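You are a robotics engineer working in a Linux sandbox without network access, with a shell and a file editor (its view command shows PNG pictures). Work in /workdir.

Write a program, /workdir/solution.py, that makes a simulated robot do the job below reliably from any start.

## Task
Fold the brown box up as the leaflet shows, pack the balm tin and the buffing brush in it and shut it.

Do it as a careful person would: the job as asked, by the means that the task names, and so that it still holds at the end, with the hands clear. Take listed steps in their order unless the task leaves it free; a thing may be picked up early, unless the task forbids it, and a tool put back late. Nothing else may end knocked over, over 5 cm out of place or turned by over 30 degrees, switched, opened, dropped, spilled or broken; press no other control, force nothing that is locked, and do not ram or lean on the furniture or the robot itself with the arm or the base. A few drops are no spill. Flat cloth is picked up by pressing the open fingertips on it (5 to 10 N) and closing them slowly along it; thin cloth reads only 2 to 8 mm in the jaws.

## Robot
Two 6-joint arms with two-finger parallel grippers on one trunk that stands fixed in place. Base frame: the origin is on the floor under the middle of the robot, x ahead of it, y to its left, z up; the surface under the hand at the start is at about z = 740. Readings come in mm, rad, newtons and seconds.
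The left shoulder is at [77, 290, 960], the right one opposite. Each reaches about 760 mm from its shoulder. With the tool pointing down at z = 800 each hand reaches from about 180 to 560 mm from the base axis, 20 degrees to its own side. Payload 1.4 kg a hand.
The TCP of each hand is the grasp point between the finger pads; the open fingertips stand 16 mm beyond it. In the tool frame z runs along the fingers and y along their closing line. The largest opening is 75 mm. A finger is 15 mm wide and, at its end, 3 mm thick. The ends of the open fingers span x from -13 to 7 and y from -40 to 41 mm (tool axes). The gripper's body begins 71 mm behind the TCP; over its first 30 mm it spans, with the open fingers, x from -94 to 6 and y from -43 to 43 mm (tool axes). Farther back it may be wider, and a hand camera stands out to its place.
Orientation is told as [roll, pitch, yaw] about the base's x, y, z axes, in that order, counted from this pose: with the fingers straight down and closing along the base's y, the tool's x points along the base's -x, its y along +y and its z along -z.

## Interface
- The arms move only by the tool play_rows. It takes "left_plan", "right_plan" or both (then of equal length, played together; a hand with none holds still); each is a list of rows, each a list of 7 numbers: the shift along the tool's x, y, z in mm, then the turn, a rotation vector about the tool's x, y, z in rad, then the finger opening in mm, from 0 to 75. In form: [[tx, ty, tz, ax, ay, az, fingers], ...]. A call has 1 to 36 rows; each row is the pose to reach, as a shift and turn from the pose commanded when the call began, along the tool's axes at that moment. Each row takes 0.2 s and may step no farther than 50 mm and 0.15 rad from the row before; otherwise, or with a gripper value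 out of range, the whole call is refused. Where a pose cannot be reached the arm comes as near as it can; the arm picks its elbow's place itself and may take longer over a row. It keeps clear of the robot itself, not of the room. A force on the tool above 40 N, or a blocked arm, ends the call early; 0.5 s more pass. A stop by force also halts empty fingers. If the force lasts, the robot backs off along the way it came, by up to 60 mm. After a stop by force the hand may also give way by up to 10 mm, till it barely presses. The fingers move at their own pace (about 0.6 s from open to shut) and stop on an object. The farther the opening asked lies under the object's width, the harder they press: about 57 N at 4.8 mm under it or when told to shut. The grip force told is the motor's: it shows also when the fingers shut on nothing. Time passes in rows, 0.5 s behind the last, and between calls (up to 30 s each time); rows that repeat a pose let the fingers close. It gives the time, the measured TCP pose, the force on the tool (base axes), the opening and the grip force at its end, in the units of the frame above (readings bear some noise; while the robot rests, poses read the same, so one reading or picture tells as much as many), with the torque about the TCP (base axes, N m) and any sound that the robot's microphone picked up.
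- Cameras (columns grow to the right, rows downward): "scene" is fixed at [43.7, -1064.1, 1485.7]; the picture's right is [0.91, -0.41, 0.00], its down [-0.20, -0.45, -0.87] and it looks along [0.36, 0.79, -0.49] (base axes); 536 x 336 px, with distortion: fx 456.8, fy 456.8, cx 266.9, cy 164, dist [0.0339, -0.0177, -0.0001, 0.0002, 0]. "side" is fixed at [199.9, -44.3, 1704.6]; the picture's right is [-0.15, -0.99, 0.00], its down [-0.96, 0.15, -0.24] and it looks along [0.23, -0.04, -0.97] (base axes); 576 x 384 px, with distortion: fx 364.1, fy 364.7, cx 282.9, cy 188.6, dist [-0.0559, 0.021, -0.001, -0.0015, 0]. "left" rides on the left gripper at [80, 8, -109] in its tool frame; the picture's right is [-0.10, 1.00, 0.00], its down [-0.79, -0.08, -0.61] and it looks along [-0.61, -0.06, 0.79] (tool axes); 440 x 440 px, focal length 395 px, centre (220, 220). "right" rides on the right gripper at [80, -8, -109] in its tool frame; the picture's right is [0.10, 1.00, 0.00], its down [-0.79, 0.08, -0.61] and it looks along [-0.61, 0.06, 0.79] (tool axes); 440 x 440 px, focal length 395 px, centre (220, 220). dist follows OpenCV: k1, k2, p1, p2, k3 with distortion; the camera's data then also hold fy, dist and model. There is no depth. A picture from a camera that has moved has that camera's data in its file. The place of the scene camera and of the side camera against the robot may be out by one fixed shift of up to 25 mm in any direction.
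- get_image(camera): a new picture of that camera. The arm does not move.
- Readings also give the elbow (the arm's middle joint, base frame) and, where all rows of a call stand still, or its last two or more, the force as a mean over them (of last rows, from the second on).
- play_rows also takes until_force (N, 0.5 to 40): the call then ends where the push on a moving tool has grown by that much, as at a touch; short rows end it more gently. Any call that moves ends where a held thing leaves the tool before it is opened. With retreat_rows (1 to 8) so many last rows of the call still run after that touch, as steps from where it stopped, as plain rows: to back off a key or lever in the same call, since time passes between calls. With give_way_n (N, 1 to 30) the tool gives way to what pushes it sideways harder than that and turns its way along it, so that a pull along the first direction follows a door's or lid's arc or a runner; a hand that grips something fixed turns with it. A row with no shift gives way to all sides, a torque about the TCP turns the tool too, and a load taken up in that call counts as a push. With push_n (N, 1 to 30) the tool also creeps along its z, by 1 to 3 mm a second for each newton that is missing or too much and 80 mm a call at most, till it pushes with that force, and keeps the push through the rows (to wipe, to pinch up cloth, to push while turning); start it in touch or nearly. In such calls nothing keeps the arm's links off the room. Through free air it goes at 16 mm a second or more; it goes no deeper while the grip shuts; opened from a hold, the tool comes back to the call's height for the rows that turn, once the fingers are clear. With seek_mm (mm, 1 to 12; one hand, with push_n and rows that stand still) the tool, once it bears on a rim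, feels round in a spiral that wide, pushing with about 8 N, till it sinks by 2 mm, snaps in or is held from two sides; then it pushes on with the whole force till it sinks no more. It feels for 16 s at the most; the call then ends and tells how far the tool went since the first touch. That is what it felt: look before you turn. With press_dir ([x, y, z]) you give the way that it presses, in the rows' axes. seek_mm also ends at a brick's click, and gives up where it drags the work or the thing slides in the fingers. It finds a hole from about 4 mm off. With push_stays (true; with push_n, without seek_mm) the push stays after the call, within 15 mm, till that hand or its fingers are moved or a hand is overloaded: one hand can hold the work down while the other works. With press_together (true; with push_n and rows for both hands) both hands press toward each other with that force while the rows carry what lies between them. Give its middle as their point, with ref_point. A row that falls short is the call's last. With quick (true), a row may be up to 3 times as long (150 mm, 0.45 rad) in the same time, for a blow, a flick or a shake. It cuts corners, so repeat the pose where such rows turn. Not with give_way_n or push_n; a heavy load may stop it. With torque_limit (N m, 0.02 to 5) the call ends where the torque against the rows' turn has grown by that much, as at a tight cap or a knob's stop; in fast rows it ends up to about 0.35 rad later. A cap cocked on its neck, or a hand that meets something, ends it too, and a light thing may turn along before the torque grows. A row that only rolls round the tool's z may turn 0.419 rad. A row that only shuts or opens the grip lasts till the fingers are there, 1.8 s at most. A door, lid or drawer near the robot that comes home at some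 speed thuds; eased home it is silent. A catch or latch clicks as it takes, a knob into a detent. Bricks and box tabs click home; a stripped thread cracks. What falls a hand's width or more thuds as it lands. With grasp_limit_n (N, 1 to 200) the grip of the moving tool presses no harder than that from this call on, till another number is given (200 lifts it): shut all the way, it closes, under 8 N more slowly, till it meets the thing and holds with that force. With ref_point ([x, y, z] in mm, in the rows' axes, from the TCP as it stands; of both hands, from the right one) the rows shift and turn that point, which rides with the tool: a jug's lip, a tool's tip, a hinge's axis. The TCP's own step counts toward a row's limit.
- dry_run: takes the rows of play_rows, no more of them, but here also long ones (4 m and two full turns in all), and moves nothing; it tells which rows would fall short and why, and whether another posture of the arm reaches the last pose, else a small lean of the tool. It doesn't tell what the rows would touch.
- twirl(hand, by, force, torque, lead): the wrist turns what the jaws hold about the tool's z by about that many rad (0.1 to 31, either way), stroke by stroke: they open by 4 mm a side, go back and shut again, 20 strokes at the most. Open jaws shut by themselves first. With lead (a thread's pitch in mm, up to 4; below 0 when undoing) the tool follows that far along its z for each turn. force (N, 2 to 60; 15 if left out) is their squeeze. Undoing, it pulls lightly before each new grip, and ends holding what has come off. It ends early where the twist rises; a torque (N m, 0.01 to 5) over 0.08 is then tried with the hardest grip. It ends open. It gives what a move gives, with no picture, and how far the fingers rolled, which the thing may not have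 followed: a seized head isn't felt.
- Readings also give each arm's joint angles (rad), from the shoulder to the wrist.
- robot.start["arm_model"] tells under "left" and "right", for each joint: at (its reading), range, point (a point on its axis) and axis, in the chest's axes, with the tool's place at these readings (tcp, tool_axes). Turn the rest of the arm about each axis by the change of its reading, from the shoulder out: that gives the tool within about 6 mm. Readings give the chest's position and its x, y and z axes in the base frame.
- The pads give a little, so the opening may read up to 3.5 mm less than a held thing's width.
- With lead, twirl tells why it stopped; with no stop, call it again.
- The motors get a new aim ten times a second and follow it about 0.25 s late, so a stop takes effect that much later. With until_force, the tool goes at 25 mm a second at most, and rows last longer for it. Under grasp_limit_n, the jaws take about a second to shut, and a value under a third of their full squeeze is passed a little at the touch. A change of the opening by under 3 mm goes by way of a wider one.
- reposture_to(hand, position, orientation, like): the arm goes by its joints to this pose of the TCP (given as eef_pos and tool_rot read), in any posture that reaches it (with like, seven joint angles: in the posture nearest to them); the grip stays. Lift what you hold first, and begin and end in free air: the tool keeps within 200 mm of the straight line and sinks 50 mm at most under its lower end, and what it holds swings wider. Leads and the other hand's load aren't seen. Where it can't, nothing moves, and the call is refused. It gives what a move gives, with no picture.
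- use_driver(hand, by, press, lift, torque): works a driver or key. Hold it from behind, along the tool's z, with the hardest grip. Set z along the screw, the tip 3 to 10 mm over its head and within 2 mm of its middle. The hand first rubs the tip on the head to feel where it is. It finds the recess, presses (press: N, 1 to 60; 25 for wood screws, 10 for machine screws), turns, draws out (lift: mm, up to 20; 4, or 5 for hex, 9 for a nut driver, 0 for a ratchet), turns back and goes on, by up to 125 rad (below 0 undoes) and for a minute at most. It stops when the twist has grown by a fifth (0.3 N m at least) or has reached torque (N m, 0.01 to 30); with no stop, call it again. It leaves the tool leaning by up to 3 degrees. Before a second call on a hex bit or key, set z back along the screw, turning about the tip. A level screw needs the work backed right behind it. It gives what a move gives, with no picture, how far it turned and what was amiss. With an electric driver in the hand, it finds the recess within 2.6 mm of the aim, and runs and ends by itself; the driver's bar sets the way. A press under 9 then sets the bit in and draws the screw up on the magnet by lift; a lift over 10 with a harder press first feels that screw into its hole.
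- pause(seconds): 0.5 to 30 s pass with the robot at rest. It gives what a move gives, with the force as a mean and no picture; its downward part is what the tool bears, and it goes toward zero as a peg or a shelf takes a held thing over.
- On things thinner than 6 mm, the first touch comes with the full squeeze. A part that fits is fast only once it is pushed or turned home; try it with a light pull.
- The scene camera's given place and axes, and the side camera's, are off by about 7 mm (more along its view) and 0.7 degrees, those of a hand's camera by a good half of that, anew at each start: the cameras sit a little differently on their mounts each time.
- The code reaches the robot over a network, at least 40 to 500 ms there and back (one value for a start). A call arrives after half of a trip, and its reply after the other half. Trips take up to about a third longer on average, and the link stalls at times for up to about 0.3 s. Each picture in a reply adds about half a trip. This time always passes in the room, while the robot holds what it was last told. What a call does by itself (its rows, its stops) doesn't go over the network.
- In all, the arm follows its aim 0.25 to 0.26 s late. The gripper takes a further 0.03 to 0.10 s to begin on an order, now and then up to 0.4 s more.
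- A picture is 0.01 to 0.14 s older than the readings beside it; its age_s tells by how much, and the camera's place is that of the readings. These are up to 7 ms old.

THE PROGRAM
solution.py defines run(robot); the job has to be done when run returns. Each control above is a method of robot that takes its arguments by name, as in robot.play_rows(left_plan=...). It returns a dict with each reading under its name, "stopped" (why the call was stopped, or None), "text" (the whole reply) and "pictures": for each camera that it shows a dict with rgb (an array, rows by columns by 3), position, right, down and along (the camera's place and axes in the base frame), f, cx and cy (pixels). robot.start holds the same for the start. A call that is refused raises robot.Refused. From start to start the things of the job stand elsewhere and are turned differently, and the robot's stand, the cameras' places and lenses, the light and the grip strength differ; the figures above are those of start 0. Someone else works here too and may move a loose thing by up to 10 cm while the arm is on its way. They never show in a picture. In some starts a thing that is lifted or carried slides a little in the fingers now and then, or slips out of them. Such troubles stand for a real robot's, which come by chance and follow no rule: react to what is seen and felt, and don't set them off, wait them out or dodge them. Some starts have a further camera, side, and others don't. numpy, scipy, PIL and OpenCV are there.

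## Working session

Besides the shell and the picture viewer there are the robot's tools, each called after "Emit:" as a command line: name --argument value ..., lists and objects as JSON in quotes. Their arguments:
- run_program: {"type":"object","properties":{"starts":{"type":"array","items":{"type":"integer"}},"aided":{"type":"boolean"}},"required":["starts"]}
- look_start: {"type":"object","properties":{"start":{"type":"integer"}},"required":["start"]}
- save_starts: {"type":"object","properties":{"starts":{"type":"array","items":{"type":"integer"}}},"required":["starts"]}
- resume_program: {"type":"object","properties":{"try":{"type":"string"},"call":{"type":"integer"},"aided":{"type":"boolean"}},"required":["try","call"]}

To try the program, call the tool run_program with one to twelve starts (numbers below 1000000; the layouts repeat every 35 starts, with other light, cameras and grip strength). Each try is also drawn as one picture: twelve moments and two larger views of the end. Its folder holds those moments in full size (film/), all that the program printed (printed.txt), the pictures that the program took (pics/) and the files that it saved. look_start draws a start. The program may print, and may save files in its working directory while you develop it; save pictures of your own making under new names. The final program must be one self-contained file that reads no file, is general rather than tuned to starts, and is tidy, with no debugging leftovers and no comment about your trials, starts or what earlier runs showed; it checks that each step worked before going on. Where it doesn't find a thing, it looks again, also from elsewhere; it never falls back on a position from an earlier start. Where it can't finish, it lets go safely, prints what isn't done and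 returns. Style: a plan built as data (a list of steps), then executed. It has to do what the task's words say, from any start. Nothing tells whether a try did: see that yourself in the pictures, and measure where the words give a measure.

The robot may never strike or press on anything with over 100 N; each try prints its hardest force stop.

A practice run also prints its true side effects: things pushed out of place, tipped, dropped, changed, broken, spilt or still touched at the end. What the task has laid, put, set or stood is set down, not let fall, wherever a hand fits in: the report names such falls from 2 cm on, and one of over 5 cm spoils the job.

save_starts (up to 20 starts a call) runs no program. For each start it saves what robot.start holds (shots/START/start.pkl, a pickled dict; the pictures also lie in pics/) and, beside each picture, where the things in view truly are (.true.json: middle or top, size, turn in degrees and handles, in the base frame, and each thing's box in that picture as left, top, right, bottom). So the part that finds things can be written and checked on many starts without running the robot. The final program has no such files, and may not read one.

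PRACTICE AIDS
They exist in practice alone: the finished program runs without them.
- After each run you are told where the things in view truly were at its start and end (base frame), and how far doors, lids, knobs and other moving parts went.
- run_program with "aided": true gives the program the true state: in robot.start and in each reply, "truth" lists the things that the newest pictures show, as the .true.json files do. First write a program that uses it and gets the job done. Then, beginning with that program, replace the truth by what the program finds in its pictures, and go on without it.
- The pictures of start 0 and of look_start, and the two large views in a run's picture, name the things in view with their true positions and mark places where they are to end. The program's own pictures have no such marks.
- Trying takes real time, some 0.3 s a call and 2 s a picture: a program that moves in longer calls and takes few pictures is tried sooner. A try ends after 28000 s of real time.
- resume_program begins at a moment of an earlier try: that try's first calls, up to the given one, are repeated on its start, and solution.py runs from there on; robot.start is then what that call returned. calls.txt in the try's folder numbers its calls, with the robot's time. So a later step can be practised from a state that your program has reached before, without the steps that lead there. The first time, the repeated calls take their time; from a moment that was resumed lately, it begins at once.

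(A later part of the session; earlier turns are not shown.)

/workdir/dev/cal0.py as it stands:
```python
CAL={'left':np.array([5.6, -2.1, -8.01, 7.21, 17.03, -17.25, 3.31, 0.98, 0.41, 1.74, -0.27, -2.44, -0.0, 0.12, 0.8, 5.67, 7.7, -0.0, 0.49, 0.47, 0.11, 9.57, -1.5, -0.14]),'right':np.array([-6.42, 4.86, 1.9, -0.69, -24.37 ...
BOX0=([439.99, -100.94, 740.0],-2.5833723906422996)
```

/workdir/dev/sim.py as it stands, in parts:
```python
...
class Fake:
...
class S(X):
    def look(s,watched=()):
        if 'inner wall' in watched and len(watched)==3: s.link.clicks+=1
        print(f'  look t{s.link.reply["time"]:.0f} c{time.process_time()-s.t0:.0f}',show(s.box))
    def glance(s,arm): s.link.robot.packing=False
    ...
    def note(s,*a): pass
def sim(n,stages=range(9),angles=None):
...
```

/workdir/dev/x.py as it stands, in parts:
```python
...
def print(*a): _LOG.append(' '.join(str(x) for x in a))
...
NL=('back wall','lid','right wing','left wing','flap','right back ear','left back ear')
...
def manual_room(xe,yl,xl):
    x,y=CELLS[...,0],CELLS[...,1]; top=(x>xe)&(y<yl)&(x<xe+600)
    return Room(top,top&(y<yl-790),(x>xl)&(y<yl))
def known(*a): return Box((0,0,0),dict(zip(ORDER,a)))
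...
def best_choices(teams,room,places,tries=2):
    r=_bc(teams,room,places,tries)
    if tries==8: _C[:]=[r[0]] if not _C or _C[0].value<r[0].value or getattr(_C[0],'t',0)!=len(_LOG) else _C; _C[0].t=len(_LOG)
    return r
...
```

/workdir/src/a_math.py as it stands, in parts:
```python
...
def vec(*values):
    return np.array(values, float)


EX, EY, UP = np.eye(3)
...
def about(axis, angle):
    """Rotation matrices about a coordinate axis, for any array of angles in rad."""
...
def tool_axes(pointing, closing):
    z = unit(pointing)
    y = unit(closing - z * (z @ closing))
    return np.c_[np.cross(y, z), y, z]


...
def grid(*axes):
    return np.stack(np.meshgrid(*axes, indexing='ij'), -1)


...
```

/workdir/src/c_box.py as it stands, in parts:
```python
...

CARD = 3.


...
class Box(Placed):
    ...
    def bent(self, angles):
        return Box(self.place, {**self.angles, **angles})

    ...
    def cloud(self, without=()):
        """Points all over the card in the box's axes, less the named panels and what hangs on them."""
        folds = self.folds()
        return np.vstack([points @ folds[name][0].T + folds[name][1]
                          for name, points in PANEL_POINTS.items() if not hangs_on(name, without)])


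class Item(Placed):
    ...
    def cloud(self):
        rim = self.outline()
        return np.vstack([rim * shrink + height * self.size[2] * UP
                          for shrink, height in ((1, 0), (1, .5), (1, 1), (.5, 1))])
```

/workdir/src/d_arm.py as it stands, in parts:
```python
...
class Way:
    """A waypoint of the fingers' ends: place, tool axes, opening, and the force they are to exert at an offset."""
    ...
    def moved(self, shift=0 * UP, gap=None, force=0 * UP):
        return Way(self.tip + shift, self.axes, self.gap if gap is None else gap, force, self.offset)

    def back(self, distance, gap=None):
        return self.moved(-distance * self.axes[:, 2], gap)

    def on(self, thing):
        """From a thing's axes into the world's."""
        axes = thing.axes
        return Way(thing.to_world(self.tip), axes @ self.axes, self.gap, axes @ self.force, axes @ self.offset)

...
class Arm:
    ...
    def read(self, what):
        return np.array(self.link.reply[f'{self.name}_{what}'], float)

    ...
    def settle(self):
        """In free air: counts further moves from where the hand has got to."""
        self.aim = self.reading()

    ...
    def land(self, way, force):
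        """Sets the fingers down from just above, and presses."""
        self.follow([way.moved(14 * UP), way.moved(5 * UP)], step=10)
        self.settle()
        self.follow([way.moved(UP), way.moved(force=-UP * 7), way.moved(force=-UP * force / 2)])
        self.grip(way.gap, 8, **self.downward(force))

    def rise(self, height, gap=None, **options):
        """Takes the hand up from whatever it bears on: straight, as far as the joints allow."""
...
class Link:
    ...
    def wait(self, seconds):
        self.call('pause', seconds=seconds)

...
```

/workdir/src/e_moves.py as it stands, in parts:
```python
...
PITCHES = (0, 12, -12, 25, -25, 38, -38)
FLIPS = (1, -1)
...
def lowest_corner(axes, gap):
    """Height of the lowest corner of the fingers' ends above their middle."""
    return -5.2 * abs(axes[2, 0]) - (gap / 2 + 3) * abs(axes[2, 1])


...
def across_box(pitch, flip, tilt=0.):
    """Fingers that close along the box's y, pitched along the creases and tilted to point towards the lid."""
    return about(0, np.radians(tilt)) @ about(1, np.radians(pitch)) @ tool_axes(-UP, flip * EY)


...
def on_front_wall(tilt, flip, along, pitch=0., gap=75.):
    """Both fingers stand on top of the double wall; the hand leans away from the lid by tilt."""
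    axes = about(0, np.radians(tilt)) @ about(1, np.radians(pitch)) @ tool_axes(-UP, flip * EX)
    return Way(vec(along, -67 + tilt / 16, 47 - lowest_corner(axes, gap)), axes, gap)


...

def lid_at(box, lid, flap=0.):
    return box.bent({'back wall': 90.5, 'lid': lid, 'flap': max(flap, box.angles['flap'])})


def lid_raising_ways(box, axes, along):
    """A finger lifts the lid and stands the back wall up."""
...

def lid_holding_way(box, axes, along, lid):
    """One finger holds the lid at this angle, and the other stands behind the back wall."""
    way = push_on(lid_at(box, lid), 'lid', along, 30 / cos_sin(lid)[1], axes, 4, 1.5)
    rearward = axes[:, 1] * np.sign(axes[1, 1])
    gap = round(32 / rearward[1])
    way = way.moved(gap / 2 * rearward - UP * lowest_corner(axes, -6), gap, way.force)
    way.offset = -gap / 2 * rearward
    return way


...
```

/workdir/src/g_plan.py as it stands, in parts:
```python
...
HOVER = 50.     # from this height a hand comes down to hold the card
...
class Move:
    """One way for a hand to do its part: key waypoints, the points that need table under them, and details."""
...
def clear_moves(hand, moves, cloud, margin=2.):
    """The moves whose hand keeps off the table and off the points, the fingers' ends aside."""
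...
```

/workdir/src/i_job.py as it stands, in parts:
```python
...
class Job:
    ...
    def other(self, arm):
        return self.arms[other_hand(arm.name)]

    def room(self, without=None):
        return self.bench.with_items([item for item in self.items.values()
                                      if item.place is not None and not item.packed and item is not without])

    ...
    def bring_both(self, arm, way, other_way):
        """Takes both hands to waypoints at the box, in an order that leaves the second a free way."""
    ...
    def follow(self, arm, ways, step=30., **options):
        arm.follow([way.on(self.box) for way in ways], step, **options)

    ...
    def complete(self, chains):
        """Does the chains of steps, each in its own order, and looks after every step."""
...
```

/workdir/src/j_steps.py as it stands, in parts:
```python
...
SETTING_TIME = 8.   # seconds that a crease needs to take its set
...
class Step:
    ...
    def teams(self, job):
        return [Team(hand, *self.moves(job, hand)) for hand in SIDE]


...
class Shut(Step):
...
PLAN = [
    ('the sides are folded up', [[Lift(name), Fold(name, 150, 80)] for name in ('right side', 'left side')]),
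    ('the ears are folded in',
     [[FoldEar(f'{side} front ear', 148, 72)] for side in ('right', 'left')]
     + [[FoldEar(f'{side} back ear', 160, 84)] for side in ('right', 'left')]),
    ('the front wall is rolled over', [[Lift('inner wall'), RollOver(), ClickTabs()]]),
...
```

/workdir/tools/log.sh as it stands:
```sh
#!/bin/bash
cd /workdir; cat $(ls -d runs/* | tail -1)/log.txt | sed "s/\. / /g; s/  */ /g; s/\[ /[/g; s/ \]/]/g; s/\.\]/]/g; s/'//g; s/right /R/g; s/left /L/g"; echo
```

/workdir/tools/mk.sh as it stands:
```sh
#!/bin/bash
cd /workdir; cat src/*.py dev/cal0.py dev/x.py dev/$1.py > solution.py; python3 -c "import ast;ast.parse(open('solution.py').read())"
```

```bash
cd /workdir; cat src/j_steps.py; cat dev/sim.py
```

```text
# ---------------------------------------------------------------- the steps

LIFTED = 14.        # degrees: from here on a finger fits under a panel
SETTING_TIME = 8.   # seconds that a crease needs to take its set
BASE_SPOTS = ((0, 0), (50, 35), (-50, 35), (50, -30), (-50, -30), (0, 45))
LID_SPOTS = ((0, 180), (55, 220), (-55, 220))


def holding_moves(job, hand, spots, boxes):
    """Moves that hold the card down on one of the spots, clear of the box in all these shapes."""
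    moves = [Move(way, [way, way.moved(HOVER * UP)], tilt * .003, [way.tip])
             for way, tilt in pressing_ways(spots, CARD)]
    return clear_moves(hand, moves, np.vstack([job.cloud(box) for box in boxes]), 4.)


class Step:
    """A step tells whether it is done, lists the ways in which the hands can do it, and runs one of them."""

    title, watched = '', ()
    picky = .1      # a choice must be worth this much, or the box is moved first

    def teams(self, job):
        return [Team(hand, *self.moves(job, hand)) for hand in SIDE]


class Lift(Step):
    picky = -1.

    def __init__(self, name):
        self.name, self.title, self.watched = name, f'lift the {name} off the table', (name,)

    def done(self, job):
        return job.box.bend(self.name) >= LIFTED

    def moves(self, job, hand):
        moves = []
        for pitch, flip, along in itertools.product(PITCHES, FLIPS, (0, 20, -20)):
            pinch = Pinch(self.name, pitch, flip, along)
            start, end = pinch.start(0), pinch.rolled(25, pinch.top)
            keys = [start.moved(35 * UP), start, end.moved(gap=60), end.moved(40 * UP, 75)]
            moves.append(Move(pinch, keys, abs(pitch) * .008 + abs(along) * .002,
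                              [start.tip + side * 38 * pinch.out for side in (-1, 1)]))
        return clear_moves(hand, moves, job.cloud(without=[self.name]), 0.),

    def run(self, job, arm, pinch):
        begun_at = max(job.box.bend(self.name), 0.)
        start = pinch.start(begun_at)
        job.approach(arm, start.moved(35 * UP))
        arm.land(start.on(job.box), HOLD_FORCE)
        arm.grip(0, 2, grasp_limit_n=13, **arm.downward(HOLD_FORCE))
        c, s = cos_sin(begun_at)
        anchor = arm.gap - pinch.length * c - 1.5 * s
        slack = start.tip - pinch.way(anchor, arm.gap, -2.6, 0).tip
        job.follow(arm, [pinch.rolled(anchor, angle, begun_at).moved(slack, force=-10 * UP - 2 * pinch.out)
                         for angle in np.arange(begun_at + 2.5, pinch.top + 1, 2.5)], **arm.downward(HOLD_FORCE))
        job.link.wait(3)
        arm.settle()
        clear = arm.now().moved(10 * UP + 4 * job.box.axes @ pinch.out, 75.)
        arm.follow([clear] * 2, grasp_limit_n=200)
        arm.rise(35)
        job.box = job.box.bent(creases(self.name, 22))


class Fold(Step):
    """Bends a panel well past upright, so that it springs back to about upright."""

    def __init__(self, name, top, least):
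        self.name, self.top, self.least = name, top, least
        self.title, self.watched = f'fold the {name}', (name,)

    def done(self, job):
        return job.box.bend(self.name) >= self.least

    def keys(self, box, grip):
        return (grip.open_ways(box)[::2] + [grip.way(box, a) for a in np.linspace(grip.lowest(box), self.top, 4)[1:]]
                + [grip.way(box, rest_after(self.top), 30., 40)])

    def moves(self, job, hand):
        panel = PANELS[self.name]
        moves = [Move(grip, self.keys(job.box, grip), grip.cost, [panel.hinge, panel.hinge - 80 * panel.outward])
                 for grip in edge_grips(job.box, self.name, PITCHES, (0, 18, -18))]
        return clear_moves(hand, moves, job.cloud(without=[self.name])),

    def run(self, job, arm, grip, holding=None):
        if holding:
            job.approach_holding(arm, grip.open_ways(job.box)[0], holding)
        else:
            job.approach(arm, grip.open_ways(job.box)[0])
        job.close_in(arm, grip)
        job.bend(arm, grip, self.top)
        job.link.wait(SETTING_TIME)
        job.bend(arm, grip, rest_after(self.top))
        job.let_go(arm, grip)
        if holding:
            job.other(arm).rise(HOVER)


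class FoldEar(Fold):
    def moves(self, job, hand):
        moves = []
        for pitch, flip in itertools.product((0, 14, -14), FLIPS):
            grip = EarGrip(self.name, pitch, flip)
            moves.append(Move(grip, self.keys(job.box, grip), abs(pitch) * .015))
        spots = BASE_SPOTS + LID_SPOTS + ((0, 95), (45, -100), (-45, -100))
        return moves, [(holding_moves(job, other_hand(hand), spots, [job.box]), slice(None))]


class RollOver(Step):
    title, watched = 'roll the front wall over', ('front wall', 'wall top', 'inner wall')
    ROLLED = {'front wall': 89, 'wall top': 78, 'inner wall': 101}

    def done(self, job):
        return job.box.bend('front wall') > 78 and job.box.bend('inner wall') > 155

    def moves(self, job, hand):
        shapes = [job.box, job.box.bent({'front wall': 88, 'wall top': 60, 'inner wall': 40})]
        moves = []
        for pitch, flip, along in itertools.product(PITCHES[:5], FLIPS, (0, 15, -15)):
            ways = roll_over_ways(job.box, pitch, flip, along)
            keys = [ways[0].moved(35 * UP), *ways[:-7:3], ways[-3], ways[-1].moved(55 * UP)]
            moves.append(Move(ways, keys, abs(pitch) * .008 + abs(along) * .005, [ways[0].tip, (0, -70)]))
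        return moves, [(holding_moves(job, other_hand(hand), BASE_SPOTS, shapes), slice(None))]

    def run(self, job, arm, ways, holding):
        job.approach_holding(arm, ways[0].moved(35 * UP), holding)
        job.follow(arm, [ways[0].moved(6 * UP)], step=10)
        arm.settle()
        job.follow(arm, [way for way in ways for _ in range(2)], step=6)
        job.box = job.box.bent(self.ROLLED)
        arm.grip(7.6, 4)
        arm.grip(7.6, 12, **arm.downward(28))
        arm.grip(13)
        arm.grip(30)
        arm.rise(80)
        job.other(arm).rise(HOVER)


class ClickTabs(Step):
    title, watched = 'press the tabs home', RollOver.watched

    def done(self, job):
        return job.link.clicks >= 2

    def moves(self, job, hand):
        moves = []
        for tilt, flip, along in itertools.product((0, 12, -12, 25, -25), FLIPS, (0, 8, -8)):
            way = on_front_wall(tilt, flip, along)
            moves.append(Move(way, [way.moved(35 * UP), way], abs(tilt) * .012 + abs(along) * .01,
                              [(-60, -70), (60, -70)]))
        return moves,

    def run(self, job, arm, way):
        job.approach(arm, way.moved(35 * UP))
        arm.land(way.on(job.box), 20)
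        if not self.done(job):
            arm.grip(way.gap, 8, **arm.downward(30))
        arm.rise(50)


class RaiseLid(Step):
    """Creases the back wall by lifting the lid at a wing; a finger then fits under the lid."""

    title, watched = 'raise the lid and the back wall', ('back wall', 'lid')
    TOP = 70.

    def done(self, job):
        return job.box.bend('back wall') >= 22

    def shapes(self, box):
        return [box.bent({'back wall': angle, 'lid': box.bend('lid')})
                for angle in np.linspace(box.bend('back wall'), self.TOP, 13)]

    def moves(self, job, hand):
        shapes, moves = self.shapes(job.box), []
        for name, pitch, flip in itertools.product(('right wing', 'left wing'), PITCHES, FLIPS):
            grip = Grip(name, pitch, flip)
            if clear_moves(hand, [Move(grip, grip.open_ways(job.box))], job.cloud(without=[name])):
                keys = grip.open_ways(job.box)[::2] + [grip.way(box) for box in shapes[4::4]]
                moves.append(Move(grip, keys + [grip.way(shapes[7], gap=30., off=40)], 0., [(80, 200), (-80, 200)]))
        return moves, [(holding_moves(job, other_hand(hand), BASE_SPOTS, shapes[::6]), slice(None))]

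    def run(self, job, arm, grip, holding):
        job.approach_holding(arm, grip.open_ways(job.box)[0], holding)
        job.close_in(arm, grip)
        shapes = self.shapes(job.box)
        job.follow(arm, [grip.way(box) for box in shapes], step=12)
        job.link.wait(SETTING_TIME)
        rest = [box for box in shapes if box.bend('back wall') >= rest_after(self.TOP) - 4]
        job.follow(arm, [grip.way(box) for box in rest[::-1]], step=12)
        job.box = rest[0]
        job.let_go(arm, grip)
        job.other(arm).rise(HOVER)


class Pack(Step):
    CARRY_HEIGHT = 62.

    def __init__(self, name):
        self.name, self.title = name, f'pack the {name}'

    def done(self, job):
        return job.items[self.name].packed

    @staticmethod
    def grasps(item):
        """Ways to hold the item, in its own axes."""
        for tilt, flip in itertools.product((0, 15, -15, 30, -30, 42, -42), FLIPS):
            axes = across_box(tilt, flip)
            if not item.round or flip == 1:
                yield Way(vec(0, 0, 13) + 10 * axes[:, 2], axes, item.size[1] + 22), tilt

    @staticmethod
    def picks(job, hand, item, grasp):
        """The score and the turn of the best way to pick the item up with this grasp."""
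        turns = np.radians(np.arange(0, 360, 15) if item.round else [0])
        places = item.place + np.outer(turns, UP)
        scores = Moves(hand, [Move(None, [grasp.moved(Pack.CARRY_HEIGHT * UP), grasp])]).rate(
            job.room(without=item), places)[0][:, 0]
        card = cKDTree(job.box.to_world(job.cloud()))
        centres, radii = grasp.balls(hand)
        scores = np.minimum(scores, (card.query(on_places(places, centres))[0] - radii).min(1) / 12)
        return scores.max(), turns[np.argmax(scores)]

    @staticmethod
    def spots(job, item):
        """Places for the item in the box, with the room that it has there."""
        if item.round:
            places = grid([-40, 0, 40], [-22, 3, 28], np.radians(np.arange(0, 360, 30))).reshape(-1, 3)
        else:
            places = np.array([(x, y, np.radians(yaw + half)) for half in (0, 180)
                               for x, y, yaw in ((46, 3, 90), (-46, 3, 90), (0, 35, 0))])
        cloud = job.cloud()
        others = cKDTree(cloud[cloud[:, 2] > 3 * CARD, :2])
        rooms = others.query(on_places(places, np.vstack([item.outline(), item.outline() / 2]))[..., :2])[0].min(1)
        return [(place, room) for place, room in zip(places, rooms) if room > max(6, min(rooms.max() - 5, 11))]

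    def moves(self, job, hand):
        item, moves = job.items[self.name], []
        spots = self.spots(job, item)
        for grasp, tilt in self.grasps(item):
            score = self.picks(job, hand, item, grasp)[0]
            for place, room in spots if score > 0 else ():
                down = grasp.on(item.at(place)).moved((CARD - TABLE) * UP, item.size[1] + 12)
                moves.append(Move((grasp, place, down), [down.moved(self.CARRY_HEIGHT * UP), down],
                                  abs(tilt) * .006 + max(22 - room, 0) * .01, limit=score))
        return clear_moves(hand, moves, job.cloud(), 3.),

    def run(self, job, arm, how):
        item, (grasp, place, down) = job.items[self.name], how
        item.place = item.place + UP * self.picks(job, arm.name, item, grasp)[1]
        job.travel(arm, grasp.moved(self.CARRY_HEIGHT * UP).on(item))
        job.glance_at(arm, item)
        arm.follow([grasp.moved(32 * UP).on(item)], step=15)
        arm.settle()
        arm.follow([grasp.on(item)], step=8)
        arm.grip(0)
        if abs(arm.gap - item.size[1]) > 6:
            raise Trouble(f'the fingers missed the {item.name}')
        load = (item.cloud() - grasp.tip) @ grasp.axes + TIP
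        arm.follow([grasp.moved(self.CARRY_HEIGHT * UP, 0.).on(item)], step=15, carrying=True)
        item.place = None
        job.travel(arm, down.moved(self.CARRY_HEIGHT * UP, 0.).on(job.box), load, carrying=True)
        job.follow(arm, [down.moved(48 * UP, 0.)], step=8, carrying=True)
        arm.settle()
        job.follow(arm, [down.moved(8 * UP, 0.), down.moved(-UP, 0., -3 * UP)], step=6, carrying=True)
        arm.grip(down.gap)
        arm.rise(self.CARRY_HEIGHT)
        item.place = vec(*job.box.to_world(place * vec(1, 1, 0))[:2], job.box.place[2] + place[2])
        item.packed = True


class Shut(Step):
    title, watched = 'shut the lid', ('back wall', 'lid')
    SHUT = {'back wall': 90, 'lid': 90, 'flap': 90}

    def done(self, job):
        return job.box.bend('back wall') + job.box.bend('lid') > 174

    def moves(self, job, hand):
        moves = []
        for pitch, flip, along, tilt in itertools.product(PITCHES[:5], FLIPS, (0, 25, -25), (33, 45)):
            axes = across_box(pitch, flip, -tilt)
            ways = lid_raising_ways(job.box, axes, along)
            keys = [ways[0].moved(50 * UP), ways[1], ways[3], ways[6], lid_holding_way(job.box, axes, along, 80)]
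            moves.append(Move(ways, keys, abs(pitch) * .008 + abs(along) * .004, [(80, 180), (-80, 180)]))
        holding = []
        for tilt, flip, (pitch, gap) in itertools.product((35, 45), FLIPS, ((0, 75.), (22, 0.), (-22, 0.))):
            way = on_front_wall(tilt, flip, 0, pitch, gap)
            holding.append(Move(way, [way, way.back(HOVER + 20)], abs(tilt - 40) * .006 + abs(pitch) * .008))
        closing = np.vstack([lid_at(job.box, lid).cloud(['front wall', 'right side', 'left side'])
                             for lid in (30, 40, 50)])
        return (clear_moves(hand, moves, job.cloud(without=['back wall'])),
                [(clear_moves(other_hand(hand), holding, closing), slice(None))])

    def run(self, job, arm, ways, holding):
        helper, box = job.other(arm), job.box
        job.bring_both(arm, ways[0].moved(50 * UP), holding.back(HOVER))
        job.glance(helper)
        helper.land(holding.on(job.box), 14)
        job.follow(arm, ways[:1], step=12)
        arm.settle()
        job.follow(arm, ways[1:], step=8)

        def lid(angle):
            return lid_holding_way(box, ways[0].axes, ways[0].tip[0], angle)
        job.follow(arm, [lid(42), lid(52)], step=5)
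        job.note('52', arm, *NL)
        helper.settle()
        job.follow(helper, [holding.moved(14 * UP), holding.moved(10 * UP).back(HOVER)], step=10)
        helper.settle()
        job.note('off', arm, *NL)
        job.follow(arm, [lid(60), lid(66)], step=3)
        job.note('66', arm, *NL)
        job.glance(helper)
        job.follow(helper, [tucking_way(box, holding, 66, 0, 25, 0, 12)], step=8)
        helper.settle()
        for flap, force in ((0, 1), (85, 3), (98, 5), (106, 6)):
            way = tucking_way(box, holding, 66, flap, 24, force)
            job.follow(helper, [way] * 2, step=3)
            job.note(f'flap {flap} {way.tip.round()}', helper, *NL)
        for angle, reach in ((72, 22), (78, 16), (82, 11)):
            job.follow(arm, [lid(angle)] * 2, step=3)
            job.note(f'lid {angle}', arm, *NL)
            way = tucking_way(box, holding, angle, 104, reach, 7)
            job.follow(helper, [way] * 2, step=3)
            job.note(f'B {way.tip.round()}', helper, *NL)
        job.follow(helper, [way.back(30)], step=6)
        helper.settle()
        job.note('B off', helper, *NL)
        job.follow(arm, [lid(90)] * 2, step=3)
        job.note('90', arm, *NL)
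        top = Way(vec(0, -45, 49), holding.axes, holding.gap)
        job.follow(helper, [top.moved(35 * UP)], step=8)
        helper.land(top.on(job.box), 12)
        job.link.wait(SETTING_TIME)
        job.note('pressed', helper, *NL)
        arm.rise(50)
        job.note('A up', helper, *NL)
        helper.rise(50)
        job.box = job.box.bent(self.SHUT)
        if getattr(job, 'once', 0): job.look(); raise SystemError('once')


# The leaflet's order. Each stage holds chains of steps; the chains of one stage may be done in any order.
PLAN = [
    ('the sides are folded up', [[Lift(name), Fold(name, 150, 80)] for name in ('right side', 'left side')]),
    ('the ears are folded in',
     [[FoldEar(f'{side} front ear', 148, 72)] for side in ('right', 'left')]
     + [[FoldEar(f'{side} back ear', 160, 84)] for side in ('right', 'left')]),
    ('the front wall is rolled over', [[Lift('inner wall'), RollOver(), ClickTabs()]]),
    ('the lid\'s wings are folded up', [[Lift(name), Fold(name, 150, 82)] for name in ('right wing', 'left wing')]),
    ('the lid\'s flap is folded up', [[Lift('flap'), Fold('flap', 118, 58), RaiseLid()]]),
    ('the brush and the tin are packed', [[Pack('brush'), Pack('tin')]]),
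    ('the lid is shut', [[Shut()]])]


"""kinematic dry run of the plan: perfect arms, the box does what the steps expect"""
import sys,pickle
exec(open('/workdir/solution.py').read())
import builtins
LAY=pickle.load(open('/workdir/dev/layouts.pkl','rb'))
class Fake:
    class Refused(Exception): pass
    def __init__(s,n):
        s.start=pickle.load(open(f'/workdir/shots/{n}/start.pkl','rb')); s.r=dict(s.start); s.r['stopped']=None; s.r['text']=''; s.n=0; s.job=None
    def pause(s,seconds): s.n+=1; s.r['time']+=seconds; return s.r
    def play_rows(s,**k):
        s.n+=1
        for h in SIDE:
            if h+'_plan' in k:
                P=np.array(k[h+'_plan']); p=np.array(s.r[h+'_eef_pos']); R=Rotation.from_euler('xyz',s.r[h+'_tool_rot']).as_matrix()@HAND_DOWN
                pp=p+P[:,:3]@R.T; RR=R@turn(P[:,3:6]); q=solve(h,pp,RR)
                if joint_room(q).min()<-.02: print('   ROW OUT OF RANGE',h,joint_room(q).min().round(2))
                s.r[h+'_eef_pos']=pp[-1]; s.r[h+'_tool_rot']=Rotation.from_matrix(RR[-1]@HAND_DOWN.T).as_euler('xyz'); g=P[-1,6]; old=s.r[h+'_finger_gap']
                s.r[h+'_finger_gap']=g if g>0 else 67 if k.get('grasp_limit_n')==13 else old-22 if old in(75,58) and s.packing else 2.; s.r['time']+=.2*len(P)+.6
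        return s.r
class S(X):
    def look(s,watched=()):
        if 'inner wall' in watched and len(watched)==3: s.link.clicks+=1
        print(f'  look t{s.link.reply["time"]:.0f} c{time.process_time()-s.t0:.0f}',show(s.box))
    def glance(s,arm): s.link.robot.packing=False
    def glance_at(s,arm,item): s.link.robot.packing=True
    def note(s,*a): pass
def sim(n,stages=range(9),angles=None):
    f=Fake(n); f.packing=False; j=S(f); xe,yl,c,yaw,tin,br,by=LAY[n]
    for h in SIDE: j.arms[h].cal=CAL_MEAN*0
    j.bench=manual_room(xe,yl,xe+400); j.box=Box((*c[:2],np.radians(yaw)),angles); j.items['tin'].place=vec(*tin[:2],0); j.items['brush'].place=vec(*br[:2],np.radians(by))
    _LOG.clear(); ok='ok'
    try:
        for k,(title,chains) in enumerate(PLAN):
            if k in stages: j.complete(chains)
    except Trouble as e: ok=str(e)
    return j,ok
if __name__=='__main__':
    for n in map(int,[a for a in sys.argv[1:] if a!='-v']):
        j,ok=sim(n)
        if '-v' in sys.argv: builtins.print('\n'.join(_LOG))
        builtins.print(n,ok,'slides',sum(l.startswith('slide') for l in _LOG),'troubles',[l for l in _LOG if l.startswith('While') or 'ROW' in l][:3],'calls',j.link.robot.n,'cpu',round(time.process_time()-j.t0),flush=True)
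```

Emit:
resume_program --try "063_start0" --call 415 --aided true

```text
start 0: the program ran to its end; ended at 1140 s after 98 calls; force stops 1, the hardest at 40 N; side effects: kit box lid is still touched; picture: runs/067_start0/film.png
truly, at the start (base frame, mm): brown box middle [440.0, -101.0, 741.0], turned -148.0 degrees; balm tin middle [366.0, 123.0, 752.0], turned 37.0 degrees; brown box inside top [441.0, -103.0, 743.0], turned -148.0 degrees; buffing brush middle [637.0, 54.0, 754.0], turned 19.0 degrees; brown box right side middle [344.0, -161.0, 741.0], turned to 0.0 degrees (shut 90.0, open 0.0); brown box right front ear middle [294.0, -81.0, 741.0], turned to -0.0 degrees (shut 90.0, open 0.0); brown box inner wall middle [364.0, 19.0, 741.0], turned to 0.0 degrees (shut 90.0, open 0.0); brown box wall top middle [377.0, -1.0, 741.0], turned to -0.0 degrees (shut 90.0, open 0.0); brown box right back ear middle [394.0, -240.0, 741.0], turned to 0.0 degrees (shut 90.0, open 0.0); brown box front wall middle [391.0, -22.0, 741.0], turned to -0.0 degrees (shut 90.0, open 0.0); brown box left front ear middle [485.0, 39.0, 741.0], turned to -0.0 degrees (shut 90.0, open 0.0); brown box back wall middle [490.0, -180.0, 741.0], turned to -0.0 degrees (shut 90.0, open 0.0); brown box right lid wing middle [450.0, -312.0, 741.0], turned to 0.0 degrees (shut 90.0, open 0.0); brown box lid middle [536.0, -255.0, 741.0], turned to 0.0 degrees (shut 90.0, open 0.0); brown box left side middle [536.0, -41.0, 741.0], turned to 0.0 degrees (shut 90.0, open 0.0); brown box left back ear middle [585.0, -120.0, 741.0], turned to 0.0 degrees (shut 90.0, open 0.0)
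truly, at the end (base frame, mm): balm tin middle [366.0, 123.0, 752.0], turned 37.0 degrees; buffing brush middle [646.0, 60.0, 754.0], turned 23.0 degrees; brown box lid flap middle [489.0, -4.0, 811.0], turned to 26.9 degrees (shut 90.0, open 0.0); brown box lid middle [470.0, -83.0, 800.0], turned to 80.4 degrees (shut 90.0, open 0.0); brown box back wall middle [456.0, -145.0, 763.0], turned to 86.4 degrees (shut 90.0, open 0.0); brown box left lid wing middle [557.0, -97.0, 785.0], turned to 88.3 degrees (shut 90.0, open 0.0); brown box right lid wing middle [386.0, -57.0, 785.0], turned to 87.5 degrees (shut 90.0, open 0.0); brown box left side middle [562.0, -95.0, 763.0], turned to 88.6 degrees (shut 90.0, open 0.0); brown box right side middle [383.0, -53.0, 763.0], turned to 88.6 degrees (shut 90.0, open 0.0); box leaflet middle [818.0, -134.0, 873.0], turned -91.0 degrees
truly, parts that move: brown box right side turns from 90 (shut) to 0 (open) degrees: 0 at the start, 0 to 88.6 on the way, 88.6 at the end; brown box right front ear turns from 90 (shut) to 0 (open) degrees: -0 at the start, -0 to 90.9 on the way, 89.5 at the end; brown box inner wall turns from 90 (shut) to 0 (open) degrees: 0 at the start, 0 to 109.1 on the way, 97.4 at the end; brown box wall top turns from 90 (shut) to 0 (open) degrees: -0 at the start, -0 to 81.5 on the way, 81.5 at the end; brown box right back ear turns from 90 (shut) to 0 (open) degrees: 0 at the start, 0 to 103.7 on the way, 95 at the end; brown box front wall turns from 90 (shut) to 0 (open) degrees: -0 at the start, -0 to 90.7 on the way, 89.4 at the end; brown box left front ear turns from 90 (shut) to 0 (open) degrees: -0 at the start, -0 to 89.9 on the way, 89.5 at the end; brown box back wall turns from 90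 (shut) to 0 (open) degrees: -0 at the start, -0.4 to 91.2 on the way, 86.4 at the end
```

```bash
cd /workdir; tools/log.sh
```

```text
 look t928 c0 [406 -149] -164 88 89 | 90 90 94 94 | 90 75 104 | 0 0 | 88 88 25 tl 0 ck 0
fold the flap Rscore [1 0.64] call 5
 look t957 c1 [419 -157] -163 88 88 | 90 90 94 94 | 90 75 104 | 0 0 | 88 88 68 tl 0 ck 0
slide RLside to [419 -157] -143 goal [419 -157] -143 cost 550 of 2710
 look t975 c4 [417 -155] -145 88 88 | 90 90 94 94 | 90 75 104 | 0 0 | 88 88 68 tl 0 ck 0
raise the lid and the back wall Rscore [1 0.92] call 29
 look t1017 c5 [415 -153] -144 88 88 | 90 90 94 94 | 90 75 104 | 31 0 | 88 88 68 tl 0 ck 0
slide RRside to [465 -78] 166 goal [465 -78] 166 cost 750 of 3509
 look t1048 c10 [469 -78] 166 88 88 | 90 90 94 94 | 90 75 103 | 30 -1 | 88 88 68 tl 0 ck 0
shut the lid Rscore [1 0.97] call 59
52 t1074 tip [-1 47 65] F [0 0 5] g 38.2 box [-1 3] 0 tl 0 [91, 53, 88, 88, 68, 94, 94] 0
off t1076 tip [-1 47 65] F [0 -0 5] g 38.2 box [-1 3] 0 tl 0 [91, 53, 88, 88, 68, 94, 94] 0
66 t1078 tip [0 46 60] F [3 2 13] g 37.6 box [-0 2] 0 tl 0 [91, 70, 88, 88, 68, 94, 94] 0
flap 0 [0 -72 85] t1082 tip [2 -72 88] F [3 -1 1] g 75.1 box [0 0] 0 tl 0 [91, 73, 88, 88, 68, 94, 94] 0
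flap 85 [0 -67 79] t1083 tip [3 -65 84] F [0 -0 2] g 75.1 box [0 0] 0 tl 0 [91, 73, 88, 88, 68, 94, 94] 0
flap 98 [0 -63 76] t1085 tip [4 -56 82] F [3 -1 1] g 75.1 box [0 0] 0 tl 0 [91, 75, 88, 88, 68, 94, 94] 0
flap 106 [0 -60 75] t1086 tip [3 -51 83] F [4 -2 -0] g 75.1 box [0 0] 0 tl 0 [91, 76, 88, 88, 68, 94, 94] 0
lid 72 t1087 tip [-0 45 58] F [3 2 16] g 37.6 box [0 0] 0 tl 0 [91, 80, 88, 88, 64, 94, 94] 0
B [0 -63 63] t1089 tip [4 -50 74] F [-1 0 0] g 75.1 box [0 0] 0 tl 0 [91, 80, 88, 88, 64, 94, 94] 0
lid 78 t1090 tip [0 45 58] F [-1 2 17] g 37.3 box [0 0] 0 tl 0 [91, 81, 88, 88, 60, 94, 94] 0
B [0 -64 55] t1092 tip [2 -51 68] F [0 -0 2] g 75.1 box [0 0] 0 tl 0 [91, 81, 88, 88, 59, 94, 94] 0
lid 82 t1093 tip [-0 45 57] F [2 4 20] g 37.2 box [0 -1] 0 tl 0 [91, 82, 88, 88, 58, 96, 96] 0
B [0 -65 50] t1094 tip [3 -49 65] F [5 1 3] g 75.1 box [0 -1] 0 tl 0 [91, 82, 88, 88, 54, 96, 96] 0
B off t1096 tip [-0 -77 77] F [-1 0 -4] g 75.1 box [0 -1] 0 tl 0 [91, 83, 88, 88, 52, 96, 96] 0
90 t1098 tip [0 44 56] F [2 8 24] g 37.1 box [0 -1] 0 tl 0 [91, 83, 88, 88, 52, 102, 102] 0
pressed t1113 tip [2 -44 50] F [5 -6 14] g 74.4 box [-0 -2] 0 tl 0 [91, 87, 88, 88, 9, 100, 100] 2
A up t1115 tip [2 -43 51] F [6 -5 13] g 74.4 box [-1 -1] 0 tl 0 [89, 89, 88, 88, 8, 97, 97] 2
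 look t1116 c11 [472 -74] 167 89 89 | 90 90 95 95 | 89 82 97 | 87 81 | 88 88 27 tl 0 ck 2
once
 look t1138 c11 [472 -74] 167 89 89 | 90 90 95 95 | 89 82 97 | 86 80 | 88 88 27 tl None ck 2
```

View /workdir/runs/067_start0/film.png

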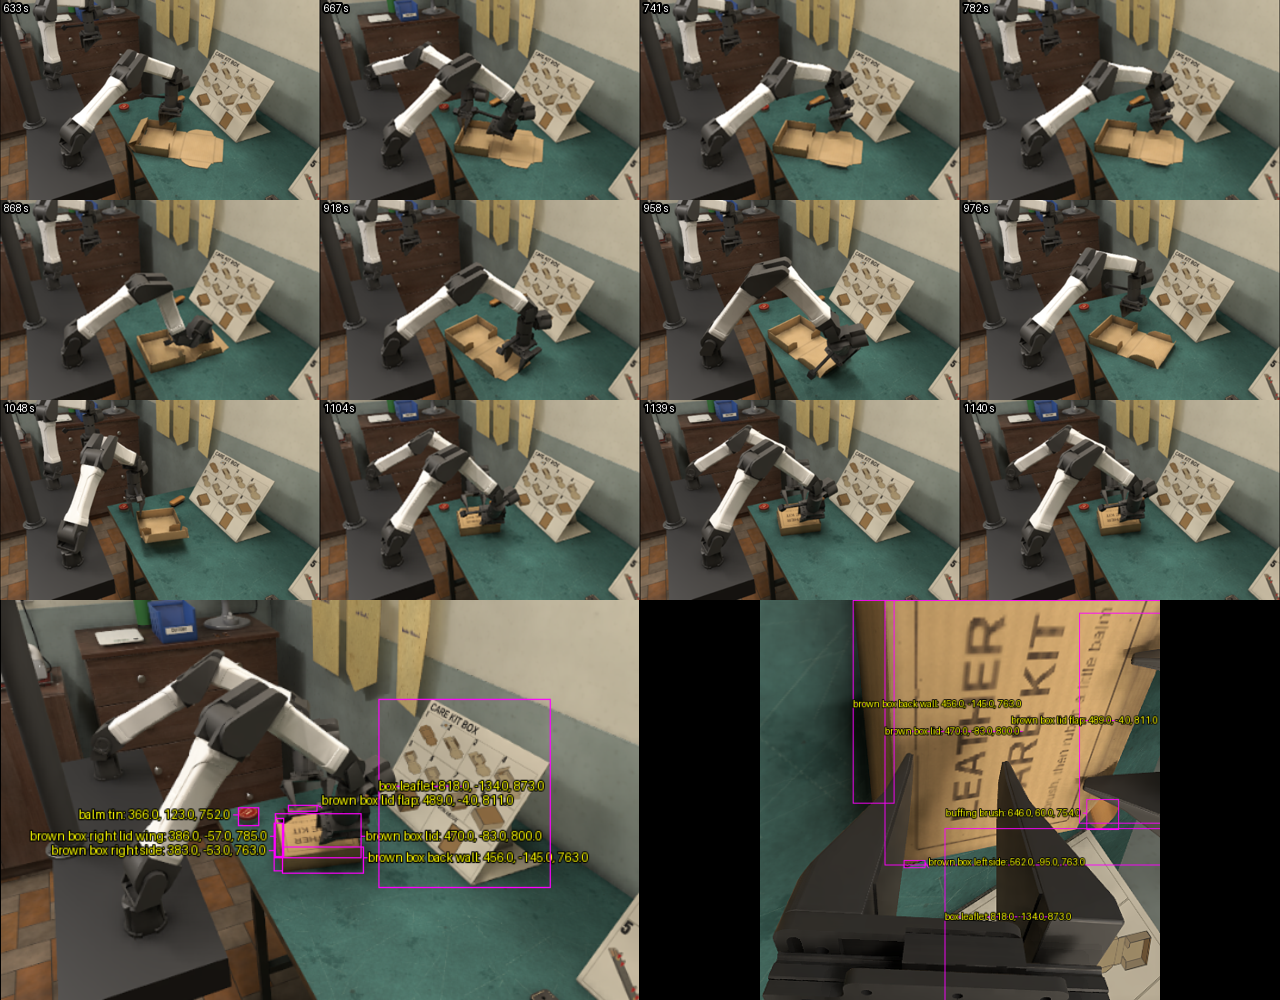

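```bash
cd /workdir; python3 - <<'E'
import re
p='src/e_moves.py'; s=open(p).read()
a=s.index('def lid_holding_way'); 
s=s[:a]+'''def lid_holding_way(axes, along, lid, behind=0., force=0 * UP):
    """One finger bears on the lid at this angle; the other stands so far behind the back wall."""
    rearward = axes[:, 1] * np.sign(axes[1, 1])
    gap = min(75., round(40 / -rearward[2]))
    reach = gap * rearward[1] - behind - CARD
    bearing = vec(along, 71.5 - reach, BOX_HEIGHT + reach * np.tan(np.radians(90 - lid)) - lowest_corner(axes, -6))
    return Way(bearing + gap / 2 * rearward, axes, gap, force)


def tucking_way(pitch, gap, edge, force=0.):
    """Upright fingers pass just over the front wall; their straight side, at y = edge, sweeps the flap in."""
    axes = about(1, np.radians(pitch)) @ tool_axes(-UP, EX)
    return Way(vec(0, edge - 5.5, BOX_HEIGHT + 5 - lowest_corner(axes, gap)), axes, gap, force * EY)


'''
s=s.replace('''def lid_at(box, lid, flap=0.):
    return box.bent({'back wall': 90.5, 'lid': lid, 'flap': max(flap, box.angles['flap'])})


''','')
s=s.replace("47 - lowest_corner(axes, gap))","BOX_HEIGHT + 1 - lowest_corner(axes, gap))")
open(p,'w').write(s)
p='src/c_box.py'; s=open(p).read()
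s=s.replace("CARD = 3.\n","CARD, BOX_HEIGHT = 3., 46.\n")
open(p,'w').write(s)
p='src/j_steps.py'; s=open(p).read()
a=s.index("    def moves(self, job, hand):\n        moves = []\n        for pitch, flip, along, tilt in"); b=s.index("# The leaflet's order")
s=s[:a]+'''    def moves(self, job, hand):
        moves = []
        for pitch, flip, along, tilt in itertools.product(PITCHES[:5], FLIPS, (0, 25, -25), (32, 42)):
            axes = across_box(pitch, flip, -tilt)
            ways = lid_raising_ways(job.box, axes, along)
            keys = [ways[0].moved(50 * UP), ways[1], ways[3], ways[6], lid_holding_way(axes, along, 70)]
            moves.append(Move(ways, keys, abs(pitch) * .008 + abs(along) * .004 + (tilt - 32) * .01,
                              [(80, 180), (-80, 180)]))
        tucks = []
        for tilt, (pitch, gap) in itertools.product((30, 40), ((0, 75.), (14, 0.), (-14, 0.), (28, 0.), (-28, 0.))):
            way = on_front_wall(tilt, 1, 0, pitch, gap)
            keys = [way, way.back(HOVER), tucking_way(pitch, gap, -105), tucking_way(pitch, gap, -50)]
            tucks.append(Move((way, pitch), keys, bool(pitch) * .1 + abs(pitch) * .005))
        return clear_moves(hand, moves, job.cloud(without=['back wall'])), [(tucks, slice(None))]

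    def run(self, job, arm, ways, tuck):
        helper, (holding, pitch) = job.other(arm), tuck
        lid = functools.partial(lid_holding_way, ways[0].axes, ways[0].tip[0])
        sweep = functools.partial(tucking_way, pitch, holding.gap)
        job.bring_both(arm, ways[0].moved(50 * UP), holding.back(HOVER))
        job.glance(helper)
        helper.land(holding.on(job.box), 14)
        job.follow(arm, ways[:1], step=12)
        arm.settle()
        job.follow(arm, ways[1:], step=8)
        job.note('raised', arm, *NL)
        job.follow(arm, [lid(42, 22), lid(50, 15)], step=5)
        job.note('50', arm, *NL)
        helper.settle()
        job.follow(helper, [holding.moved(12 * UP), holding.moved(vec(0, -45, 12))], step=10)
        job.note('off', arm, *NL)
        job.follow(arm, [lid(64, 13), lid(66, 6), lid(67, 0)], step=3)
        job.note(f'67 {lid(67).tip.round()}', arm, *NL)
        job.follow(helper, [sweep(-105)], step=10)
        helper.settle()
        job.note('before', helper, *NL)
        job.glance(helper)
        for edge, force in ((-80, 0), (-68, 2), (-60, 3), (-54, 4)):
            job.follow(helper, [sweep(edge, force)], step=4)
            job.note(f'edge {edge}', helper, *NL)
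        for angle, force in ((74, 2), (80, 5), (86, 8), (90, 10)):
            job.follow(arm, [lid(angle, 0, vec(0, -2, -force))] * 2, step=3)
            job.note(f'lid {angle}', arm, *NL)
        helper.rise(20)
        job.note('B up', helper, *NL)
        top = sweep(-38).moved(-4 * UP)
        helper.land(top.on(job.box), 14)
        job.link.wait(SETTING_TIME)
        job.note('pressed', helper, *NL)
        arm.rise(60)
        job.note('A up', helper, *NL)
        helper.rise(60)
        job.box = job.box.bent(self.SHUT)
        if getattr(job, 'once', 0): job.look(); raise SystemError('once')


'''+s[b:]
open(p,'w').write(s)
E
cat > dev/feas.py <<'E'
import sys; sys.argv=sys.argv[:1]
exec(open('/workdir/dev/sim.py').read().split("if __name__")[0])
f=Fake(0); j=S(f); j.bench=manual_room(180,600,2000)
j.box=known(88,88,90,90,94,94,90,75,104,30,0,88,88,68)
st=Shut(); T=st.teams(j)
for yaw in range(0,360,15):
    pl=grid(np.arange(300,601,50.),np.arange(-300,301,50.),[np.radians(yaw)]).reshape(-1,3)
    c=best_choices(T,j.room(),pl); v=np.array([k.value for k in c]); s=np.array([k.score for k in c])
    if (s>.3).any(): builtins.print(yaw,(s>.3).sum(),(v>.5).sum(),pl[v.argmax()][:2],v.max().round(2),c[v.argmax()].hand)
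E
tools/mk.sh e50; python3 dev/feas.py; grep -n "" runs/067_start0/calls.txt | sed -n '468,478p' | cut -c1-120
```

```text
15 11 3 [550.  50.] 0.79 left
30 15 11 [400.  50.] 0.81 left
45 13 6 [500.  50.] 0.76 left
135 16 8 [500.  50.] 0.76 right
150 22 17 [400. 100.] 0.81 right
165 27 22 [350. 250.] 0.81 right
180 32 24 [300. 150.] 0.9 right
195 21 12 [350. 250.] 0.9 right
210 10 1 [350. 300.] 0.59 right
468:468 1044.5 s play_rows
469:469 1046.4 s play_rows
470:470 1047.8 s play_rows
471:471 1048.0 s get_image
472:472 1048.3 s get_image
473:473 1048.6 s get_image
474:474 1048.9 s get_image
475:475 1053.8 s play_rows
476:476 1057.3 s play_rows
477:477 1059.2 s play_rows
478:478 1060.5 s play_rows
```

```bash
cd /workdir; cat > dev/e51.py <<'E'
def main(j,L,R):
    j.box=known(88,88,90,90,94,94,90,75,104,30,0,88,88,68); j.look(); j.once=1
    def stop(): raise SystemError('trouble')
    j.free_hands=stop
    try: j.complete(PLAN[-1][1])
    except SystemError as e: print(e)
    j.link.wait(20); j.look()
E
tools/mk.sh e51
```

```text
(no output)
```

Emit:
resume_program --try "067_start0" --call 470 --aided true

```text
start 0: the program ran to its end; ended at 1138 s after 41 calls; force stops 0; side effects: kit box lid is still touched; kit box flap is still touched; picture: runs/068_start0/film.png
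truly, at the start (base frame, mm): brown box middle [440.0, -101.0, 741.0], turned -148.0 degrees; balm tin middle [366.0, 123.0, 752.0], turned 37.0 degrees; brown box inside top [441.0, -103.0, 743.0], turned -148.0 degrees; buffing brush middle [637.0, 54.0, 754.0], turned 19.0 degrees; brown box right side middle [344.0, -161.0, 741.0], turned to 0.0 degrees (shut 90.0, open 0.0); brown box right front ear middle [294.0, -81.0, 741.0], turned to -0.0 degrees (shut 90.0, open 0.0); brown box inner wall middle [364.0, 19.0, 741.0], turned to 0.0 degrees (shut 90.0, open 0.0); brown box wall top middle [377.0, -1.0, 741.0], turned to -0.0 degrees (shut 90.0, open 0.0); brown box right back ear middle [394.0, -240.0, 741.0], turned to 0.0 degrees (shut 90.0, open 0.0); brown box front wall middle [391.0, -22.0, 741.0], turned to -0.0 degrees (shut 90.0, open 0.0); brown box left front ear middle [485.0, 39.0, 741.0], turned to -0.0 degrees (shut 90.0, open 0.0); brown box back wall middle [490.0, -180.0, 741.0], turned to -0.0 degrees (shut 90.0, open 0.0); brown box right lid wing middle [450.0, -312.0, 741.0], turned to 0.0 degrees (shut 90.0, open 0.0); brown box lid middle [536.0, -255.0, 741.0], turned to 0.0 degrees (shut 90.0, open 0.0); brown box left side middle [536.0, -41.0, 741.0], turned to 0.0 degrees (shut 90.0, open 0.0); brown box left back ear middle [585.0, -120.0, 741.0], turned to 0.0 degrees (shut 90.0, open 0.0)
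truly, at the end (base frame, mm): brown box middle [456.0, -62.0, 741.0], turned 178.0 degrees; balm tin middle [366.0, 123.0, 752.0], turned 37.0 degrees; buffing brush middle [646.0, 60.0, 754.0], turned 23.0 degrees; brown box lid flap middle [457.0, -28.0, 842.0], turned to 115.8 degrees (shut 90.0, open 0.0); brown box lid middle [455.0, -85.0, 821.0], turned to 64.4 degrees (shut 90.0, open 0.0); brown box back wall middle [453.0, -137.0, 763.0], turned to 81.4 degrees (shut 90.0, open 0.0); brown box wall top middle [458.0, 6.0, 785.0], turned to 82.1 degrees (shut 90.0, open 0.0); brown box inner wall middle [458.0, 2.0, 764.0], turned to 96.8 degrees (shut 90.0, open 0.0); brown box left lid wing middle [543.0, -77.0, 810.0], turned to 88.2 degrees (shut 90.0, open 0.0); brown box front wall middle [458.0, 9.0, 763.0], turned to 89.4 degrees (shut 90.0, open 0.0); brown box right lid wing middle [368.0, -71.0, 810.0], turned to 87.5 degrees (shut 90.0, open 0.0); brown box right side middle [364.0, -59.0, 763.0], turned to 88.7 degrees (shut 90.0, open 0.0); box leaflet middle [818.0, -134.0, 873.0], turned -91.0 degrees
truly, parts that move: brown box right side turns from 90 (shut) to 0 (open) degrees: 0 at the start, 0 to 88.7 on the way, 88.7 at the end; brown box right front ear turns from 90 (shut) to 0 (open) degrees: -0 at the start, -0 to 90.9 on the way, 89.5 at the end; brown box inner wall turns from 90 (shut) to 0 (open) degrees: 0 at the start, 0 to 103.8 on the way, 96.8 at the end; brown box wall top turns from 90 (shut) to 0 (open) degrees: -0 at the start, -0 to 82.1 on the way, 82.1 at the end; brown box right back ear turns from 90 (shut) to 0 (open) degrees: 0 at the start, 0 to 95.2 on the way, 88.8 at the end; brown box front wall turns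 from 90 (shut) to 0 (open) degrees: -0 at the start, -0 to 90.7 on the way, 89.4 at the end; brown box left front ear turns from 90 (shut) to 0 (open) degrees: -0 at the start, -0 to -0 on the way, -0 at the end; brown box back wall turns from 90 (shut) to 0 (open) degrees: -0 at the start, -0.1 to 90.8 on the way, 81.4 at the end
```

```bash
cd /workdir; tools/log.sh
```

```text
 look t1048 c0 [469 -78] 166 88 88 | 90 90 94 94 | 90 75 103 | 29 -1 | 88 88 68 tl 0 ck 0
shut the lid Rscore [0.62 0.52] call 5
raised t1073 tip [-0 49 85] F [6 6 2] g 0.3 box [0 0] 0 tl 0 [91, 31, 88, 88, 68, 94, 94] 2
50 t1075 tip [-1 53 70] F [-0 1 4] g 74.9 box [-0 1] 0 tl 0 [91, 49, 88, 88, 68, 95, 95] 2
off t1078 tip [-2 54 70] F [-1 1 3] g 74.9 box [0 0] 0 tl 0 [91, 49, 88, 88, 68, 95, 95] 2
67 [0 43 53] t1081 tip [-2 51 58] F [6 4 2] g 74.9 box [-1 -14] 0 tl 0 [91, 58, 88, 88, 68, 95, 95] 2
before t1082 tip [3 -102 35] F [7 -2 0] g 74.9 box [-0 -15] 0 tl 0 [91, 58, 88, 88, 68, 95, 95] 2
edge -80 t1084 tip [2 -90 45] F [3 -1 -1] g 74.9 box [0 0] 0 tl 0 [91, 58, 88, 88, 68, 95, 95] 2
edge -68 t1086 tip [1 -75 50] F [9 -5 -1] g 74.9 box [0 0] 0 tl 0 [91, 58, 88, 88, 71, 95, 95] 2
edge -60 t1087 tip [1 -68 49] F [-5 -1 3] g 74.8 box [0 0] 0 tl 0 [91, 56, 88, 88, 85, 95, 95] 2
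edge -54 t1089 tip [1 -61 49] F [9 -6 -1] g 74.9 box [0 0] 0 tl 0 [91, 56, 88, 88, 99, 95, 95] 2
lid 74 t1091 tip [-0 49 53] F [2 8 9] g 74.6 box [2 -9] 1 tl 0 [91, 61, 88, 88, 117, 95, 95] 2
lid 80 t1093 tip [0 49 50] F [-1 7 12] g 74.6 box [2 -10] 1 tl 0 [91, 63, 88, 88, 114, 95, 95] 2
lid 86 t1094 tip [2 47 48] F [-5 11 20] g 75.1 box [3 -11] 1 tl 0 [91, 63, 88, 88, 114, 95, 95] 2
lid 90 t1096 tip [3 46 46] F [-1 14 24] g 75.1 box [3 -11] 1 tl 0 [91, 63, 88, 88, 114, 95, 95] 2
B up t1097 tip [-0 -63 56] F [-4 -5 -7] g 74.9 box [4 -11] 1 tl 0 [91, 72, 88, 88, 103, 95, 95] 2
pressed t1111 tip [2 -56 47] F [-2 -19 12] g 74.8 box [3 -5] 1 tl 0 [86, 82, 88, 88, 96, 89, 89] 2
A up t1113 tip [2 -62 48] F [3 -9 4] g 74.5 box [1 30] 0 tl 4 [86, 82, 88, 88, 99, 89, 89] 2
 look t1115 c1 [456 -62] 178 89 88 | 90 90 89 89 | 89 82 97 | 82 65 | 88 88 116 tl 0 ck 2
once
 look t1137 c1 [456 -62] 178 89 88 | 90 90 89 89 | 89 82 97 | 81 64 | 88 88 116 tl 0 ck 2
```

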